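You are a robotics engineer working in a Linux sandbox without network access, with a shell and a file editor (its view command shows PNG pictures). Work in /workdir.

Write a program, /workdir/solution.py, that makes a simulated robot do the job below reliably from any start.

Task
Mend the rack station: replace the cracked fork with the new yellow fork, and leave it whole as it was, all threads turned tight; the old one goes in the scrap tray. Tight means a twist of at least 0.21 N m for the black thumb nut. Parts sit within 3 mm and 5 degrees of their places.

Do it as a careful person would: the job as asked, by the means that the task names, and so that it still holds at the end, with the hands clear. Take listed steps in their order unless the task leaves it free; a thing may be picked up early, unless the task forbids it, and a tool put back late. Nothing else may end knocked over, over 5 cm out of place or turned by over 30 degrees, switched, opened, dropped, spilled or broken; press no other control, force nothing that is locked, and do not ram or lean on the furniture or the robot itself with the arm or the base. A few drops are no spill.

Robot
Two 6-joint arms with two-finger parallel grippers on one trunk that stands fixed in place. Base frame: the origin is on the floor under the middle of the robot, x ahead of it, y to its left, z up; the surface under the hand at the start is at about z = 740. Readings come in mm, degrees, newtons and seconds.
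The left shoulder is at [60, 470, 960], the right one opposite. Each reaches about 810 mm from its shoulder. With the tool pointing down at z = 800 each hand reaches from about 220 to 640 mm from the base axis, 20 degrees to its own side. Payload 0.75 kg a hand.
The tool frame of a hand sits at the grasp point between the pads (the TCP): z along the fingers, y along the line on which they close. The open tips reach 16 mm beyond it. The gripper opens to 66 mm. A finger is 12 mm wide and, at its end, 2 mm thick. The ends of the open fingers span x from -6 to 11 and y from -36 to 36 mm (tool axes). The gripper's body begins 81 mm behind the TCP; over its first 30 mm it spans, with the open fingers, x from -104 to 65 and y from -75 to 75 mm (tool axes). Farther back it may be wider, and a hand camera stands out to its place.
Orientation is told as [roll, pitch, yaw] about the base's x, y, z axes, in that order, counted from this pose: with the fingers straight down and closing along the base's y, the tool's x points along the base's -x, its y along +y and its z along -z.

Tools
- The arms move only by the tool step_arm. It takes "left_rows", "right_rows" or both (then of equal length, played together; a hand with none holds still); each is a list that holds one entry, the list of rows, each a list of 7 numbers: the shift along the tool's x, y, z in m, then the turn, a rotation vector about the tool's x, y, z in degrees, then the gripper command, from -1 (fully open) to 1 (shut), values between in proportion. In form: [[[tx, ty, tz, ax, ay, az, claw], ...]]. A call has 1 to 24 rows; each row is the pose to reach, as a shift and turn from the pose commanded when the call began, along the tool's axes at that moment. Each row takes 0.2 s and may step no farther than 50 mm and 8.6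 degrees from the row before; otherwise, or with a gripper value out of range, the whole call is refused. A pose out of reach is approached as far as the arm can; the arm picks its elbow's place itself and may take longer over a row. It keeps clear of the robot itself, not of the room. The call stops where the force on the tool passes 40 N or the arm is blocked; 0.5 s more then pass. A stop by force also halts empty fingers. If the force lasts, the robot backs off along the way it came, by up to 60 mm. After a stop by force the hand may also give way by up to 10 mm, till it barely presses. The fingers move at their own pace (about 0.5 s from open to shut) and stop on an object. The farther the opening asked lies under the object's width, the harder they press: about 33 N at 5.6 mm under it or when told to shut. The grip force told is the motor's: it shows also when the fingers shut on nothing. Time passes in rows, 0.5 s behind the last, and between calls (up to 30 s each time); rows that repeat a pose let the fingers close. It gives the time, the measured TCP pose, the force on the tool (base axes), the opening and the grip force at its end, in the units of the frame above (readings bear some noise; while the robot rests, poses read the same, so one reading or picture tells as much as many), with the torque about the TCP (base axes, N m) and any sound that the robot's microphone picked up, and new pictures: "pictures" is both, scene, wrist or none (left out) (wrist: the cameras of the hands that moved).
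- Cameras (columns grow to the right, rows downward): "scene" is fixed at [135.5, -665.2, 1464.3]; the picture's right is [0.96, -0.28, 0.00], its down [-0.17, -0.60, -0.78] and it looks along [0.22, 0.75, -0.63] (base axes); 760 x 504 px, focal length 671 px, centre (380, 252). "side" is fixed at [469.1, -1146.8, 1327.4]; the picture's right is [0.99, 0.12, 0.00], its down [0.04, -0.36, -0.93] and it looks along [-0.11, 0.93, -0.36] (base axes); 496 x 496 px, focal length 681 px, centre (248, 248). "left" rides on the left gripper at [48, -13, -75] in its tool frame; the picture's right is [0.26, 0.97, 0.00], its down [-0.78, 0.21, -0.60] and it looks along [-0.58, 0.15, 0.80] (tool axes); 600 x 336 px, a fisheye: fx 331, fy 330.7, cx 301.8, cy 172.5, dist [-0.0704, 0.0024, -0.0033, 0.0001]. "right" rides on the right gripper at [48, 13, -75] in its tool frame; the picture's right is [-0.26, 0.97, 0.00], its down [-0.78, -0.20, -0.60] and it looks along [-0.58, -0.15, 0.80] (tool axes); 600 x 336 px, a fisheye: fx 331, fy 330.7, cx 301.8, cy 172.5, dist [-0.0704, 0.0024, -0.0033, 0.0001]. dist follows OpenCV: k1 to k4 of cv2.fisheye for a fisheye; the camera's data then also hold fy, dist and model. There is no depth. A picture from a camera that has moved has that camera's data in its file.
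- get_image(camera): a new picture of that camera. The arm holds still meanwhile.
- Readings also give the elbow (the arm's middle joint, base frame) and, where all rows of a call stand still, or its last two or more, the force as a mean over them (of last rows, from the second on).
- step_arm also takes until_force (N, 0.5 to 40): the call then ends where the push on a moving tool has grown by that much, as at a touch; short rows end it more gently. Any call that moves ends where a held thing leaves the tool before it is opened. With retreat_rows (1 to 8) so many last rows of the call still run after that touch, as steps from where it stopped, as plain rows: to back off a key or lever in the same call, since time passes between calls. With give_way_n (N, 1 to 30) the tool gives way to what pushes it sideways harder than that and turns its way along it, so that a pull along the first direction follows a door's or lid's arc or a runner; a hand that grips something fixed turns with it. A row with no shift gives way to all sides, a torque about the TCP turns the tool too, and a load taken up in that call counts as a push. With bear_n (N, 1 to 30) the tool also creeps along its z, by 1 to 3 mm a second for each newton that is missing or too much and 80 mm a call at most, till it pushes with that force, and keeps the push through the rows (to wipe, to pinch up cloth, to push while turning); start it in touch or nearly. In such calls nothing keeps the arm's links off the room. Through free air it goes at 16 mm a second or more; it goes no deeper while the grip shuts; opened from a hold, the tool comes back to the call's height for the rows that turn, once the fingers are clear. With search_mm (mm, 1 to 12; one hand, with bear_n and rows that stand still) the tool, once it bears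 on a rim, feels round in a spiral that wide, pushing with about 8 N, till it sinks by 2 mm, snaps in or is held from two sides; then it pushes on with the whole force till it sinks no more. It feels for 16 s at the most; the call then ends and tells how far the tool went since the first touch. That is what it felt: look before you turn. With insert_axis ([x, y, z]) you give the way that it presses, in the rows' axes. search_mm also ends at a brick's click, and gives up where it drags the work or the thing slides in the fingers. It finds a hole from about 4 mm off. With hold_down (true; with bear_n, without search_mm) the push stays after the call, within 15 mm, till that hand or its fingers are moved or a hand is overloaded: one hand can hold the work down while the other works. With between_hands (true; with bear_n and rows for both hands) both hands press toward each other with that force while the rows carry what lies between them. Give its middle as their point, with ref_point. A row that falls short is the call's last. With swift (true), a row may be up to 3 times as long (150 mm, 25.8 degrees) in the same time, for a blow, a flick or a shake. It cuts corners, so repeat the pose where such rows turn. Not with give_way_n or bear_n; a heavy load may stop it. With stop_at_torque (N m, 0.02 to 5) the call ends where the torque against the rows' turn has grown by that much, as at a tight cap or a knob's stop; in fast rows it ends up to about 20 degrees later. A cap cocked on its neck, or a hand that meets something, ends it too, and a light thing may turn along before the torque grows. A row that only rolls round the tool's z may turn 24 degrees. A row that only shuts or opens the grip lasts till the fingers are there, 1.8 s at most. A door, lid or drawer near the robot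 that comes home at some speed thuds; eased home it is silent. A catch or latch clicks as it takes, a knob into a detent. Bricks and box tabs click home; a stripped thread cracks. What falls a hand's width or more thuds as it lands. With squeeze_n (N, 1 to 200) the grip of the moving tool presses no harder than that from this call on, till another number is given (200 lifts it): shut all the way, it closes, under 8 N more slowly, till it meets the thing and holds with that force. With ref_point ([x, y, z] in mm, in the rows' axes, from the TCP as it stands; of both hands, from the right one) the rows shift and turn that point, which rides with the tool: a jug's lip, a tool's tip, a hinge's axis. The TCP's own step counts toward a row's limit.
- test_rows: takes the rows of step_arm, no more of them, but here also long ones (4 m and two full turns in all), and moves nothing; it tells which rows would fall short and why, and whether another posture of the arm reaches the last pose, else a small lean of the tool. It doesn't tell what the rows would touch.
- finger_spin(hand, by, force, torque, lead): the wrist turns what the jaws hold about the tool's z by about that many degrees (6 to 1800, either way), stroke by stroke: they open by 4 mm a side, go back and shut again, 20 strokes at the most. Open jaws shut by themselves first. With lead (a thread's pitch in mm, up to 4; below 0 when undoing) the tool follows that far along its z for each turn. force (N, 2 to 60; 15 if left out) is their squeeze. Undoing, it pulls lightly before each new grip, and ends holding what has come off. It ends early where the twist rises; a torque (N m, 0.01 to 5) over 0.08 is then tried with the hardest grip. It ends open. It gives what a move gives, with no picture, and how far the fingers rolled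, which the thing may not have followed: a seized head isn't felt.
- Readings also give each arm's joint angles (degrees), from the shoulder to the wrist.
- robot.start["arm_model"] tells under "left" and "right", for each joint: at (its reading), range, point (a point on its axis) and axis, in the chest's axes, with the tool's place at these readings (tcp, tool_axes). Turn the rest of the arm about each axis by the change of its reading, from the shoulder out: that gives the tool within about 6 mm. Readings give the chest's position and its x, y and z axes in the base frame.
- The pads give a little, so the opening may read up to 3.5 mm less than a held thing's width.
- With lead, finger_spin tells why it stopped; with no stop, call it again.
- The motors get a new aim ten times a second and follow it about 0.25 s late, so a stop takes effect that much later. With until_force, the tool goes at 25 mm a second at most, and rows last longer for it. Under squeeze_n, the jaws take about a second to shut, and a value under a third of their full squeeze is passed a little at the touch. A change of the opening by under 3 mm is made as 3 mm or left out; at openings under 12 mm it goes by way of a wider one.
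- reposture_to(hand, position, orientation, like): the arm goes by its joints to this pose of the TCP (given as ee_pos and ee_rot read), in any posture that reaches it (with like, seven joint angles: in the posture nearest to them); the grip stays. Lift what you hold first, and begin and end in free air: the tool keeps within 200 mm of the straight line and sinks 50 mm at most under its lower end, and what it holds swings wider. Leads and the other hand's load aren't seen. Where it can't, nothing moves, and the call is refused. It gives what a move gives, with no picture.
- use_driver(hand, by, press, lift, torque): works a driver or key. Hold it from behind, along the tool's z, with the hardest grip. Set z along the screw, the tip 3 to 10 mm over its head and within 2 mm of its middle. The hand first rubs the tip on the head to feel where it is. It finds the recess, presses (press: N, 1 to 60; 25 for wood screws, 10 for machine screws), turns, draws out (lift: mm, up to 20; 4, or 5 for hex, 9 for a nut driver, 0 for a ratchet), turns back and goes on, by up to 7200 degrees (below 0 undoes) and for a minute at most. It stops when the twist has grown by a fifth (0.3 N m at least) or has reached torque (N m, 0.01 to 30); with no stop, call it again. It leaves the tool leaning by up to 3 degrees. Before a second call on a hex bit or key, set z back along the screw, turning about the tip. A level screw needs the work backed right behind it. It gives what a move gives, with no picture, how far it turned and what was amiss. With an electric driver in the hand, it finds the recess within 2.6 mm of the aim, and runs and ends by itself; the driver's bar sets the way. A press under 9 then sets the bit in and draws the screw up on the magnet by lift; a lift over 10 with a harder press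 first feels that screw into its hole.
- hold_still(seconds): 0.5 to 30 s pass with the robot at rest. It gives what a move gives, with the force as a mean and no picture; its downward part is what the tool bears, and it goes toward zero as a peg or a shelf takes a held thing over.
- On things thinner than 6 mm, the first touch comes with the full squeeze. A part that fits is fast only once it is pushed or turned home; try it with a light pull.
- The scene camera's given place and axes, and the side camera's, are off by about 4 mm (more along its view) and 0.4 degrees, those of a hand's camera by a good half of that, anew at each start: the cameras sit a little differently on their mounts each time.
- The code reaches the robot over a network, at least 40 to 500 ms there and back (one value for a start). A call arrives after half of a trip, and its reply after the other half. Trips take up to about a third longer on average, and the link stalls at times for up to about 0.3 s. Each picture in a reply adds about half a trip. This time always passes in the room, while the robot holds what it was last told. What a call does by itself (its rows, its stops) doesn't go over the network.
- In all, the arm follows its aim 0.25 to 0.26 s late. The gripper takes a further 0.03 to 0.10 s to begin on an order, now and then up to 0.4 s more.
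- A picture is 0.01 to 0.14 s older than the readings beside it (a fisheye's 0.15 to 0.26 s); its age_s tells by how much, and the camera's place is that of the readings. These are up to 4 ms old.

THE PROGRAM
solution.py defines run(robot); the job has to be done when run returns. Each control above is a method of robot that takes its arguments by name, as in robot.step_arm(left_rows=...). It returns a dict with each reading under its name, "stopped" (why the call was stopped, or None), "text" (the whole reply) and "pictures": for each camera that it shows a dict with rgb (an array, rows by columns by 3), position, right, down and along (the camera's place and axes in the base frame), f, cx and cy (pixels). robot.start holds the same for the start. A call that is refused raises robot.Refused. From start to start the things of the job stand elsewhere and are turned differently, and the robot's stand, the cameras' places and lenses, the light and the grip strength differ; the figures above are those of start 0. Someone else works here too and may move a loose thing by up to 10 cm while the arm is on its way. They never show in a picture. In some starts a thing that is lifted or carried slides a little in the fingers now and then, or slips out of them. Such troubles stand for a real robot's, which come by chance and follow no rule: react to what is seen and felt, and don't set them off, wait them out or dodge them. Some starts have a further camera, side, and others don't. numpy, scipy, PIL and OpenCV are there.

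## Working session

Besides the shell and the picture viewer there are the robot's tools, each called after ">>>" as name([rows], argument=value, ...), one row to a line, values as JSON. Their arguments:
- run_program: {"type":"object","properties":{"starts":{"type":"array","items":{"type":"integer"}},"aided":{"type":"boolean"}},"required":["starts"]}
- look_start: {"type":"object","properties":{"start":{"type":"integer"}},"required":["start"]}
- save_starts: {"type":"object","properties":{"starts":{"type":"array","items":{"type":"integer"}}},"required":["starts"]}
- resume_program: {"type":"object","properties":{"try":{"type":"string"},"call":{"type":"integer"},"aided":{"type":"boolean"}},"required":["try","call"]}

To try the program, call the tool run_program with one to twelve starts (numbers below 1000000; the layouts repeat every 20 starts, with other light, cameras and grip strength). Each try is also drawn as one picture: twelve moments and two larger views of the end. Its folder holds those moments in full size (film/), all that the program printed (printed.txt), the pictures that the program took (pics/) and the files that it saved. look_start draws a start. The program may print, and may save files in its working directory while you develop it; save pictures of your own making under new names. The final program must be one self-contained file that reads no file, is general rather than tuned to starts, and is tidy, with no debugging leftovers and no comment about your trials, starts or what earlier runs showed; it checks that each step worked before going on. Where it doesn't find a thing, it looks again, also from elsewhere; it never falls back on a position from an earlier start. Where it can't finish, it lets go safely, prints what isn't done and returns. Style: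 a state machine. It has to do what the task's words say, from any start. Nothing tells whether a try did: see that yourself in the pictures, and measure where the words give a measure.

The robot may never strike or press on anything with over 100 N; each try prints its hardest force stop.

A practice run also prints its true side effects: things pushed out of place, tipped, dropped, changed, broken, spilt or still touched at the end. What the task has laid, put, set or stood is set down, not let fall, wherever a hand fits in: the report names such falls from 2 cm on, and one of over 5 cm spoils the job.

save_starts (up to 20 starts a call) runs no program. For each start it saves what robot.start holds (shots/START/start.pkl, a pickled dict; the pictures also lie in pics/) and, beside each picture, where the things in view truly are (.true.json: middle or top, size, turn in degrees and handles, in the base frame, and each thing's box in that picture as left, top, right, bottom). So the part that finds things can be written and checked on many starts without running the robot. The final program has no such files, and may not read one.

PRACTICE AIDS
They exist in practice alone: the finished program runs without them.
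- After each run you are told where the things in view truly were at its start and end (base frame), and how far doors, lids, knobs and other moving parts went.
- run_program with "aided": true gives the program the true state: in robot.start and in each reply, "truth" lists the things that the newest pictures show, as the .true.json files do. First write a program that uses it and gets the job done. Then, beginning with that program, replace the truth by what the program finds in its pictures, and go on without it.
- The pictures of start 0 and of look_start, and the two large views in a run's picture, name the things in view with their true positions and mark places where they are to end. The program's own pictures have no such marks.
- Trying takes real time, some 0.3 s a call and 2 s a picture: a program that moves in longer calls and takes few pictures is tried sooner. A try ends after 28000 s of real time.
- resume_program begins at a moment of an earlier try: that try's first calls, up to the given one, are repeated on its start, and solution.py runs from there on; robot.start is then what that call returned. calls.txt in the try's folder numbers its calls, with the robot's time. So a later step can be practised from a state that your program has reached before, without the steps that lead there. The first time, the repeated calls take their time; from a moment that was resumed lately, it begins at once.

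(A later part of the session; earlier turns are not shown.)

```bash
cd /workdir && sed -n 281,530p dev/p8_job.py; cat dev/rec.py; cat dev/xdrop.py; cat dev/r.sh dev/mk.sh
```

```text
            if part.place is not Place.SEAT:
                self.insist(arm, view, part, 0.5 if height == clear else 0.4)
                if np.abs(between(self.move.start, part.at)).max() > 12:
                    return State.CHOOSE
            if height or arm.tool[2, 3] > (part.at @ grip)[2, 3] + 6:
                self.go(arm, raised(part.at @ grip, height), pace=10.0)
        if part in self.kit.nuts and part.place is Place.SEAT:
            return State.UNSCREW if self.move.goal is not Place.SEAT else State.TIGHTEN if part.run_down else State.RUN_DOWN
        if not arm.settle(arm.within_reach(part.at @ grip), 0.9, 1.2):
            raise Setback(f"the fingers don't get around {part.name}")
        return State.GRASP

    def shut_on(self):
        part, arm = self.move.part, self.move.arm
        arm.fingers_to(0)
        if abs(arm.gap - part.width) > 3.5:
            arm.fingers_to(part.opening)
            raise Setback(f"the fingers missed {part.name}")

    def grasp(self):
        part, arm = self.move.part, self.move.arm
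        self.shut_on()
        self.confirm(arm, self.look(arm), part, 0.5 if part.place is Place.SEAT else 1.5, 0.4)
        self.held = inv(arm.tool) @ part.at
        seated, part.place = part.place is Place.SEAT, Place.HAND
        if seated and part is self.kit.holder:
            self.draw(self.station[:3, :3] @ (-70, 0, 1.5), 8)
        else:
            self.draw((part.lift + 4 if seated else 16) * UP)
        return self.carry_state()

    def carry_state(self):
        if self.move.goal is not Place.SEAT:
            return State.SET_DOWN
        return State.SLIDE_IN if self.move.part is self.kit.holder else State.LOWER_ON

    def nut_height(self):
        return self.move.part.at[2, 3] - TABLE_Z - NUT_SEAT

    def take_nut_anew(self, twist):
        """Opens the fingers, turns the wrist there, measures how high the nut stands and grips it."""
        nut, arm = self.move.part, self.move.arm
        if arm.claw > 0:
            arm.fingers_to(nut.opening)
        arm.roll(twist - arm.twist, rest=3)
        view = self.look(arm)
        at, _ = arm.sight(view, nut.group, nut.at, spread(0.3, 0.3, 2.5, 1, 1, 0.05), self.things(nut))
        if at is not None:
            nut.at = raised(nut.at, 0.7 * (at[2, 3] - nut.at[2, 3]))
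        tool = nut.at @ self.move.grip
        if not arm.settle(tool @ rolled(yaw_of(inv(tool) @ arm.tool)), 1.3, 2.5):
            raise Setback(f"the fingers don't get around {nut.name}")
        self.shut_on()

    def turn_nut(self, angle, **options):
        """Turns the nut, clockwise above zero, by one stroke at most. Tells whether it stopped the hand."""
        nut, arm, way = self.move.part, self.move.arm, np.sign(angle)
        if arm.claw < 1 or way * (arm.twist + angle) > STROKE_END:
            self.take_nut_anew(-way * STROKE_END)
            if way > 0 and self.nut_height() > nut.rest - 2:
                self.go(arm, raised(arm.tool, -2), free=False)
        before = arm.twist
        reply = arm.roll(way * min(abs(angle), STROKE_END - way * before), **options)
        nut.at = raised(nut.at, min(PITCH * (before - arm.twist) / 360, nut.rest - self.nut_height()))
        return bool(reply["stopped"])

    def leave_nut(self):
        arm = self.move.arm
        arm.fingers_to(self.move.part.opening)
        self.go(arm, raised(arm.tool, self.clear_height() + 10), pace=15.0, free=False)
        return State.CHOOSE

    def unscrew(self):
        nut, arm = self.move.part, self.move.arm
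        nut.tight = nut.run_down = False
        for _ in range(14):
            self.turn_nut(-2 * STROKE_END)
            if self.nut_height() > nut.rest - 1.5:
                begin = arm.tool
                self.go(arm, raised(begin, 10), free=False)
                if arm.tool[2, 3] > begin[2, 3] + 4:
                    self.held, nut.place = inv(begin) @ nut.at, Place.HAND
                    self.draw(16 * UP)
                    return State.SET_DOWN
                self.go(arm, begin, free=False)
        raise Setback(f"{nut.name} does not come off")

    def set_down(self):
        move, tray = self.move, self.kit.tray
        part, arm = move.part, move.arm
        self.look(arm)
        for _ in range(3):
            part.at = arm.tool @ self.held
            planner = Planner(part, self.kit, self.arms, self.station, self.ground)
            move.target = planner.put_away(arm, inv(self.held), move.goal, move.target)
            self.travel(arm, raised(move.target, 60 if move.goal is Place.TRAY else 30) @ inv(self.held))
            view = self.look(arm)
            if move.goal is not Place.TRAY:
                break
            before = tray.at
            if not self.confirm(arm, view, tray):
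                self.find(tray, chain([(view, arm.tool @ arm.mount)], self.sights()))
            move.target = tray.at @ inv(before) @ move.target
            if np.abs(between(before, tray.at)).max() < 10:
                break
        self.go(arm, self.holding(14), pace=8.0)
        self.look(arm)
        self.go(arm, self.holding(6), pace=2.0)
        if abs(self.press_down()) > 6:
            raise Setback(f"{part.name} does not come to stand")
        self.insist(arm, self.let_go(move.goal), part)
        return State.CHOOSE

    def lower_on(self):
        """Threads the part onto its pins or studs."""
        part, arm, seat = self.move.part, self.move.arm, self.move.target
        self.travel(arm, self.holding(part.lead + 24))
        self.look(arm)
        for attempt in range(12):
            self.go(arm, self.holding(part.lead + 12), pace=5.0)
            self.look(arm)
            self.go(arm, self.holding(part.lead + 4), pace=1.5)
            if np.linalg.norm(self.off_target()[:2]) > 1.5 and attempt % 3 < 2:
                continue
            self.go(arm, self.holding(part.lead - 6), pace=0.55, free=False, wiggle=0.2 + 0.02 * attempt)
            self.look(arm)
            if self.off_target()[2] < part.lead - 2.8:
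                break
        else:
            raise Setback(f"{part.name} does not go on")
        if self.press_down(part.rest, wiggle=0.15) > part.rest + 3:
            raise Setback(f"{part.name} sticks on its way down")
        part.tight = part.run_down = False
        view = self.let_go(Place.SEAT)
        part.at = raised(seat, part.rest)
        if not self.confirm(arm, view, part, 0.7):
            raise Setback(f"{part.name} is not on its seat")
        part.tight = part not in self.kit.nuts
        return State.CHOOSE

    def run_down(self):
        """Runs a nut down to just short of the bar, which rocks on the fork if one nut bears on it alone."""
        nut = self.move.part
        second = any(other.run_down for other in self.kit.nuts)
        for _ in range(18):
            rest = self.nut_height() - (-1.5 if second else FIRST_GAP)
            if rest < 0.2:
                break
            if self.turn_nut(360 * rest / PITCH, stop_at_torque=TOUCH_TWIST):
                self.turn_nut(-130)
                if self.nut_height() < 2.5:
                    break
        else:
            raise Setback(f"{nut.name} does not run down")
        nut.run_down = True
        return self.leave_nut()

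    def tighten(self):
        """Turns a nut down on the bar, then on in small steps until two readings in a row tell that it is tight."""
        nut, arm = self.move.part, self.move.arm
        if not any(self.turn_nut(160, pace=8.0, stop_at_torque=TOUCH_TWIST) for _ in range(7)):
            raise Setback(f"{nut.name} does not come to bear")
        for _ in range(5):
            twists = [0.0]
            while len(twists) < 14 and arm.gap > nut.width - 1.5:
                self.turn_nut(5 if twists[-1] < 0.25 else 3)
                twists.append(arm.resistance)
                if min(twists[-2:]) > TIGHT_TWIST - 0.03 and np.mean(twists[-2:]) > TIGHT_TWIST:
                    nut.tight, nut.at = True, self.station @ nut.seat
                    return self.leave_nut()
            self.take_nut_anew(wrap(arm.twist - 70, 180))
        raise Setback(f"{nut.name} does not get tight")

    def slide_in(self):
        """Slides the holder's groove into the fork, feeling sideways and up and down where it doesn't go."""
        part, arm, fork = self.move.part, self.move.arm, self.kit.new_fork
        seat = self.move.target = fork.at @ inv(fork.seat) @ part.seat
        groove = np.array([0, 0, GROOVE_PLAY])

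        def tool(x, side=0.0, height=0.0):
            return seat @ pose(groove + (x, side, height)) @ inv(self.held)

        def where():
            return (inv(seat) @ arm.tool @ self.held)[:3, 3] - groove

        def push_home():
            feels, wish, trim = iter(GROOVE_FEELS), np.zeros(2), np.zeros(2)
            while where()[0] < -1.5:
                before = where()[0]
                self.go(arm, tool(min(before + 11, 6), *wish + trim), pace=0.9, free=False, wiggle=0.15)
                trim = np.clip(trim + 0.6 * (wish - where()[1:]), -3, 3)
                if where()[0] < min(before + 4, -1.5):
                    wish = next(feels, None)
                    if wish is None:
                        return False
                    self.go(arm, tool(where()[0] - 4, *wish + trim), pace=1.5, free=False)
            return True

        self.travel(arm, tool(-70, 0, 10))
        self.look(arm)
        for _ in range(3):
            self.go(arm, tool(-46), pace=4.0)
            self.look(arm)
            arm.settle(tool(-38), 1.2, 1.0)
            if push_home():
                break
        else:
            raise Setback(f"{part.name} does not go into the fork")
        self.go(arm, tool(4), pace=1.0, free=False, wiggle=0.15)
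        self.press_down()
        part.tight = False
        view = self.let_go(Place.SEAT)
        if not self.confirm(arm, view, part, 2.0) or np.linalg.norm(between(seat, part.at)[:2]) > 2.5:
            raise Setback(f"{part.name} is not on its seat")
        part.tight = True
        return State.CHOOSE

    def inspect(self):
        return State.RETIRE

    def recover(self):
        """Draws the hand back from where things went wrong."""
        if self.setbacks > MAX_SETBACKS:
            return State.RETIRE
        if self.move is None:
            return State.SURVEY if self.ground is UNSEEN_GROUND else State.CHOOSE
        part, arm = self.move.part, self.move.arm
        if part.place is not Place.HAND:
            arm.fingers_to(part.opening)
            self.go(arm, raised(arm.tool, 50), pace=10.0, free=False)
            return State.CHOOSE
        if part is self.kit.holder and self.move.goal is Place.SEAT:
            self.go(arm, pose(self.station[:3, :3] @ (-45, 0, 0)) @ arm.tool, pace=4.0, free=False)
        self.go(arm, raised(arm.tool, 40), pace=4.0, free=False)
        if self.move.goal is Place.SEAT:
            self.move.goal = Place.TABLE
        return State.SET_DOWN

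    def retire(self):
        for arm in self.arms:
            self.park(arm)
        return State.DONE


def run(robot):
    Job(robot).run()


# ---- development wrapper ----
import pickle as _pk, traceback as _tb, sys as _sys, io as _io, os as _os, glob as _glob, time as _time
np.set_printoptions(precision=1,suppress=True,linewidth=200)
_out=open('out.txt','w')
class _Rec:
    def __init__(s,r,start,n0=0): s.__dict__.update(r=r,start=start,log=[('start',{},start)],n0=n0,last=r.start,seen={})
    @property
    def n(s): return s.n0+len(s.log)-1
    def __getattr__(s,n):
        a=getattr(s.r,n)
        if n=='Refused': return a
        def f(**k):
            res=a(**k); s.log.append((n,k,res)); s.__dict__['last']={**s.last,**res}
            if res.get('stopped') and 'torque grew' not in res['stopped'] or res.get('sound'): say('  !',str(res.get('stopped'))[:90],res.get('sound') or '')
            if 'out of reach' in res.get('text',''): say('  ! out of reach')
            return res
        return f
def say(*a): print(REC.n,*[('%.2f'%x if isinstance(x,(float,np.floating)) else x) for x in a],file=_out,flush=True)
def _nm(J,shape): return {BASE:'base',NUT:'nut',BAR:'bar',OLD_FORK:'old',NEW_FORK:'new',HOLDER:'holder',TRAY:'tray'}.get(shape,'fingers')
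_TN={'old':'cracked fork','new':'yellow fork','bar':'clamp bar','nut':'black thumb nut','holder':'empty tool holder','tray':'scrap tray'}
def _truth(J,part,at):
    T=REC.last.get('truth') or []; S0=getattr(J,'S0',None)
    c=[t for t in T if t['name']==_TN[_nm(J,part.shape)]]
    if not c or S0 is None: return ''
    mid=carry(S0@inv(J.station)@at,part.shape.middle); t=min(c,key=lambda t:np.linalg.norm(t['centre']-mid))
    return 'true-belief %s yaw %.0f tilt %.0f/%.0f'%(np.round(t['centre']-mid).astype(int),wrap(t['yaw']+90-yaw_of(S0@inv(J.station)@at),180) if part.period else 0,t['tilt'],tilt_of(at))
def _odd(J):
    r=[]
    for t in REC.last.get('truth',[]):
        c=[p for p in J.kit.all if _TN[_nm(J,p.shape)]==t['name'] and p.at is not None and p.place is not Place.LOST]
        if t['name'] in _TN.values() and not any(np.linalg.norm(carry(J.S0@inv(J.station)@p.at,p.shape.middle)-t['centre'])<5 and t['tilt']<5 for p in c):
            r.append('%s %s yaw %d tilt %d'%(t['name'],carry(inv(J.S0),t['centre']).astype(int),t['yaw'],t['tilt']))
    return r
def _patch(cls,name):
    def deco(f):
        old=getattr(cls,name); setattr(cls,name,lambda *a,**k:f(old,*a,**k))
    return deco
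@_patch(Arm,'sight')
def _(old,arm,view,group,at,*a,**k):
    t0=arm.tool; r=old(arm,view,group,at,*a,**k); nm=_nm(JOB,group[0][0]); d=between(t0,arm.tool)
    if nm=='base':
        if r[1].count>20 and (r[1].score<.42 or np.abs(d).max()>2 and STATE not in('SURVEY','APPROACH')) or VERB: say('  see',arm.side[0],r[1].score,r[1].count,d)
    elif nm=='nut' and STATE in LOUD and a and a[0][2,2]>4: say('  gauge',r[1].score,r[1].count,'h',float(JOB.nut_height()),'saw',None if r[0] is None else float(r[0][2,3]-836))
    elif r[0] is None or r[1].score<.5 or np.abs(between(at,r[0])).max()>2.5 or VERB: say('  '+nm,r[1].score,r[1].count,None if r[0] is None else between(at,r[0])[[0,1,5]],d if np.abs(d).max()>1 else '')
    return r
@_patch(Job,'watch_load')
def _(old,J,arm,view,load):
    h=J.held; old(J,arm,view,load); d=between(h,J.held); back=inv(arm.tool@arm.mount); at=inv(arm.mount)@J.held
    e=Edges(view,load.group,at,[(s,back@p) for s,p in J.things()]); sc=e.score(at)
    if VERB or sc<.45 or np.abs(d).max()>2.5: say('  held',sc,len(e.points),d,_truth(J,load,arm.tool@J.held))
@_patch(Job,'pick_out')
def _(old,J,view,camera,group,*a,**k):
    r=old(J,view,camera,group,*a,**k); (VERB or STATE!='SURVEY' or STATE in LOUD) and say('  pick',_nm(J,group[0][0]),r[1],None if r[0] is None else (r[0][:2,3],round(yaw_of(r[0])))); return r
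def _rel(J):
    m=J.move; arm=m.arm
    if m.part.place is Place.HAND: return 'part',between(pose(),inv(m.target)@arm.tool@J.held)
    return 'tool',between(pose(),inv(m.part.at@m.grip)@arm.tool)[:3]
@_patch(Job,'go')
def _(old,J,arm,target,**k):
    try: old(J,arm,target,**k)
    finally:
        if (VERB or STATE in LOUD) and J.move and k.get('pace',30)<3: say('  go' if k.get('free') is False else '  fly',_rel(J)[1],'lag %.1f'%between(arm.tool,target)[2],'Fz %.0f'%arm.force[2])
@_patch(Arm,'settle')
def _(old,arm,target,*a,**k):
    n=REC.n; r=old(arm,target,*a,**k)
    if VERB or REC.n-n>5: say('  settle',REC.n-n,between(arm.tool,target))
    return r
@_patch(Arm,'roll')
def _(old,arm,angle,*a,**k):
    t=arm.twist; r=old(arm,angle,*a,**k)
    if arm.gap<35 and (VERB or STATE in LOUD): say('  roll %.0f got %.1f'%(angle,arm.twist-t),'T',float(arm.resistance),'e5 %.1f'%yaw_of(inv(arm.read)@arm.aim),'z',float((inv(JOB.station)@arm.tool)[2,3]),'gap',arm.gap)
    return r
def _objects(J): return dict([('robot',J.robot),('job',J),('kit',J.kit)]+[(a.side,a) for a in J.arms]+[(p.name,p) for p in J.kit.all])
_SKIP=('robot','chain','shape','grips','cloud','arms','kit','all','seat','width','opening','lead_','rest','period','tint','top','name')
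def _snap(J,state):
    objs=_objects(J); ids={id(o):k for k,o in objs.items()}
    data={k:{a:(('MOVE',vars(v)) if isinstance(v,Move) else ('PLACE',v.name) if isinstance(v,Place) else v) for a,v in vars(o).items() if a not in _SKIP and not (a=='lead' and isinstance(o,Part))} for k,o in objs.items() if k not in('robot','kit')}
    class P(_pk.Pickler):
        def persistent_id(s,o): return ids.get(id(o)) or ('@'+o.name if isinstance(o,Place) else None)
    b=_io.BytesIO(); P(b).dump(data); SNAPS[REC.n]=(state.name,b.getvalue())
def _restore(J,blob):
    objs=_objects(J)
    class U(_pk.Unpickler):
        def persistent_load(s,k): return Place[k[1:]] if k[0]=='@' else objs[k]
    for k,d in U(_io.BytesIO(blob)).load().items():
        for a,v in d.items(): setattr(objs[k],a,Move(**v[1]) if isinstance(v,tuple) and v and isinstance(v[0],str) and v[0]=='MOVE' else Place[v[1]] if isinstance(v,tuple) and v and isinstance(v[0],str) and v[0]=='PLACE' else v)
def _state(st):
    @_patch(Job,st.name.lower())
    def _(old,J):
        global STATE
        STATE=st.name; _snap(J,st); m=J.move; t0=_time.process_time()
        if st.name=='APPROACH':
            gi=[i for i,q in enumerate(m.part.grips) if np.allclose(q,m.grip)]
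            say('==',m.part.name,m.arm.side,'grip',gi,'~%.0f'%tilt_of(m.grip),'%.0f'%m.arm.chain.stretch(J.station@m.part.seat@m.grip),m.part.place.name,'->',m.goal.name,(inv(J.station)@m.target)[:2,3],'t=%d'%REC.last['time_s'])
        elif st.name not in('CHOOSE','GRASP','SET_DOWN','UNSCREW','SURVEY'): say(st.name)
        try: r=old(J)
        except Exception as e: say('  SETBACK',repr(e)[:200]); raise
        finally:
            if st.name=='SEARCH' and hasattr(J,'S0'): say('  truth',_odd(J))
        if st.name=='SURVEY':
            tr={t['name']:t for t in REC.start.get('truth',[])}
            if 'clamp bar' in tr: J.S0=upright(*tr['clamp bar']['centre'][:2],740)
            cv2.imwrite('ground.png',np.clip(Relief(J.ground,J.things()).heights[0]-740,0,127).astype(np.uint8)[::-1,::-1]*2)
        if st.name in('LOWER_ON','SLIDE_IN') and _truth(J,m.part,m.part.at): say('  placed',between(m.target,m.part.at),_truth(J,m.part,m.part.at))
        if _time.process_time()-t0>25: say('  cpu',_time.process_time()-t0)
        return r
for _s in State:
    if _s.name!='DONE': _state(_s)
SNAPS={}; STATE=''; EXP=None; FIX=lambda J:None
exec(open('/workdir/dev/opts.py').read())
def run(robot):
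    global REC,JOB
    try:
        if RESUME:
            old=_pk.load(open(_glob.glob('/workdir/runs/%s*/snaps.pkl'%RESUME[0])[0],'rb')); name,blob=old['snaps'][RESUME[1]]
            SNAPS.update({k:v for k,v in old['snaps'].items() if k<RESUME[1]})
            REC=_Rec(robot,old['start'],RESUME[1]); JOB=Job(REC); _restore(JOB,blob); FIX(JOB); EXP(JOB) if EXP else JOB.run(State[name])
        else:
            REC=_Rec(robot,robot.start); JOB=Job(REC); EXP(JOB) if EXP else JOB.run()
        say('END t=%d setbacks %d'%(REC.last['time_s'],JOB.setbacks))
    except Exception: say(_tb.format_exc()); print(_tb.format_exc()[-900:])
    finally:
        _pk.dump(dict(start=REC.start,snaps=SNAPS),open('snaps.pkl','wb')); _pk.dump([None]*REC.n0+REC.log,open('log.pkl','wb'))
# drop hook: opens the fingers for a moment after some way travelled with a load
DROP=dict(left=None,move=None,done=0,rng=None)
def arm_drop(J,chance=1.0,span=(15,260),most=99,only=None):
    rng=np.random.default_rng(int(abs(REC.start['left_ee_pos'][0]*1000+REC.start['right_ft_force'][0]*10))+SEED)
    @_patch(Arm,'send')
    def _(old,arm,aims,**k):
        m=J.move
        if not(m and m.arm is arm and m.part.place is Place.HAND and arm.claw>.9): return old(arm,aims,**k)
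        if DROP['move'] is not m:
            DROP['move']=m; ok=DROP['done']<most and rng.random()<chance and (only is None or _nm(J,m.part.shape) in only)
            DROP['left']=rng.uniform(*span) if ok else None
        if DROP['left'] is None: return old(arm,aims,**k)
        way=np.cumsum([np.linalg.norm(a[:3,3]-b[:3,3]) for a,b in zip([arm.aim]+aims,aims)]); i=int(np.searchsorted(way,DROP['left'])); DROP['left']-=way[-1]
        if i>=len(aims): return old(arm,aims,**k)
        i=min(i,17); DROP['left']=None; DROP['done']+=1; aims=aims[:i+3]; aims=aims+[aims[-1]]*(i+7-len(aims)); rows=[]
        say('  DROP',m.part.name,'at',(inv(J.station)@arm.tool@inv(arm.aim)@aims[i]@J.held)[:3,3].astype(int))
        for j,aim in enumerate(aims):
            st=inv(arm.aim)@aim; rows.append([*map(float,st[:3,3]/1000),*map(float,turn_of(st)),1-2*min(arm.gap+14,66)/66 if i<=j<i+4 else 1.0])
        r=REC.step_arm(**{arm.side+'_rows':[rows]}); arm.absorb(r)
        if not r['stopped']:
            r=REC.step_arm(**{arm.side+'_rows':[[[0,0,0,0,0,0,1.]]*2]}); arm.absorb(r); arm.read=aims[-1]
        arm.aim=arm.read
        return r
# sh dev/r.sh [RUN CALL] [LOUD states]
if [ -n "$2" ]; then R="('$1',$2)"; else R=None; fi
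echo "RESUME=$R; VERB=False; LOUD='$3'.split(',')" > /workdir/dev/opts.py; sh /workdir/dev/mk.sh rec.py
cd /workdir/dev; cat p1_geom.py p2_shapes.py p3_parts.py p4_view.py p5_arm.py p6_room.py p7_plan.py p75_find.py p8_job.py "$@" > ../solution.py
```

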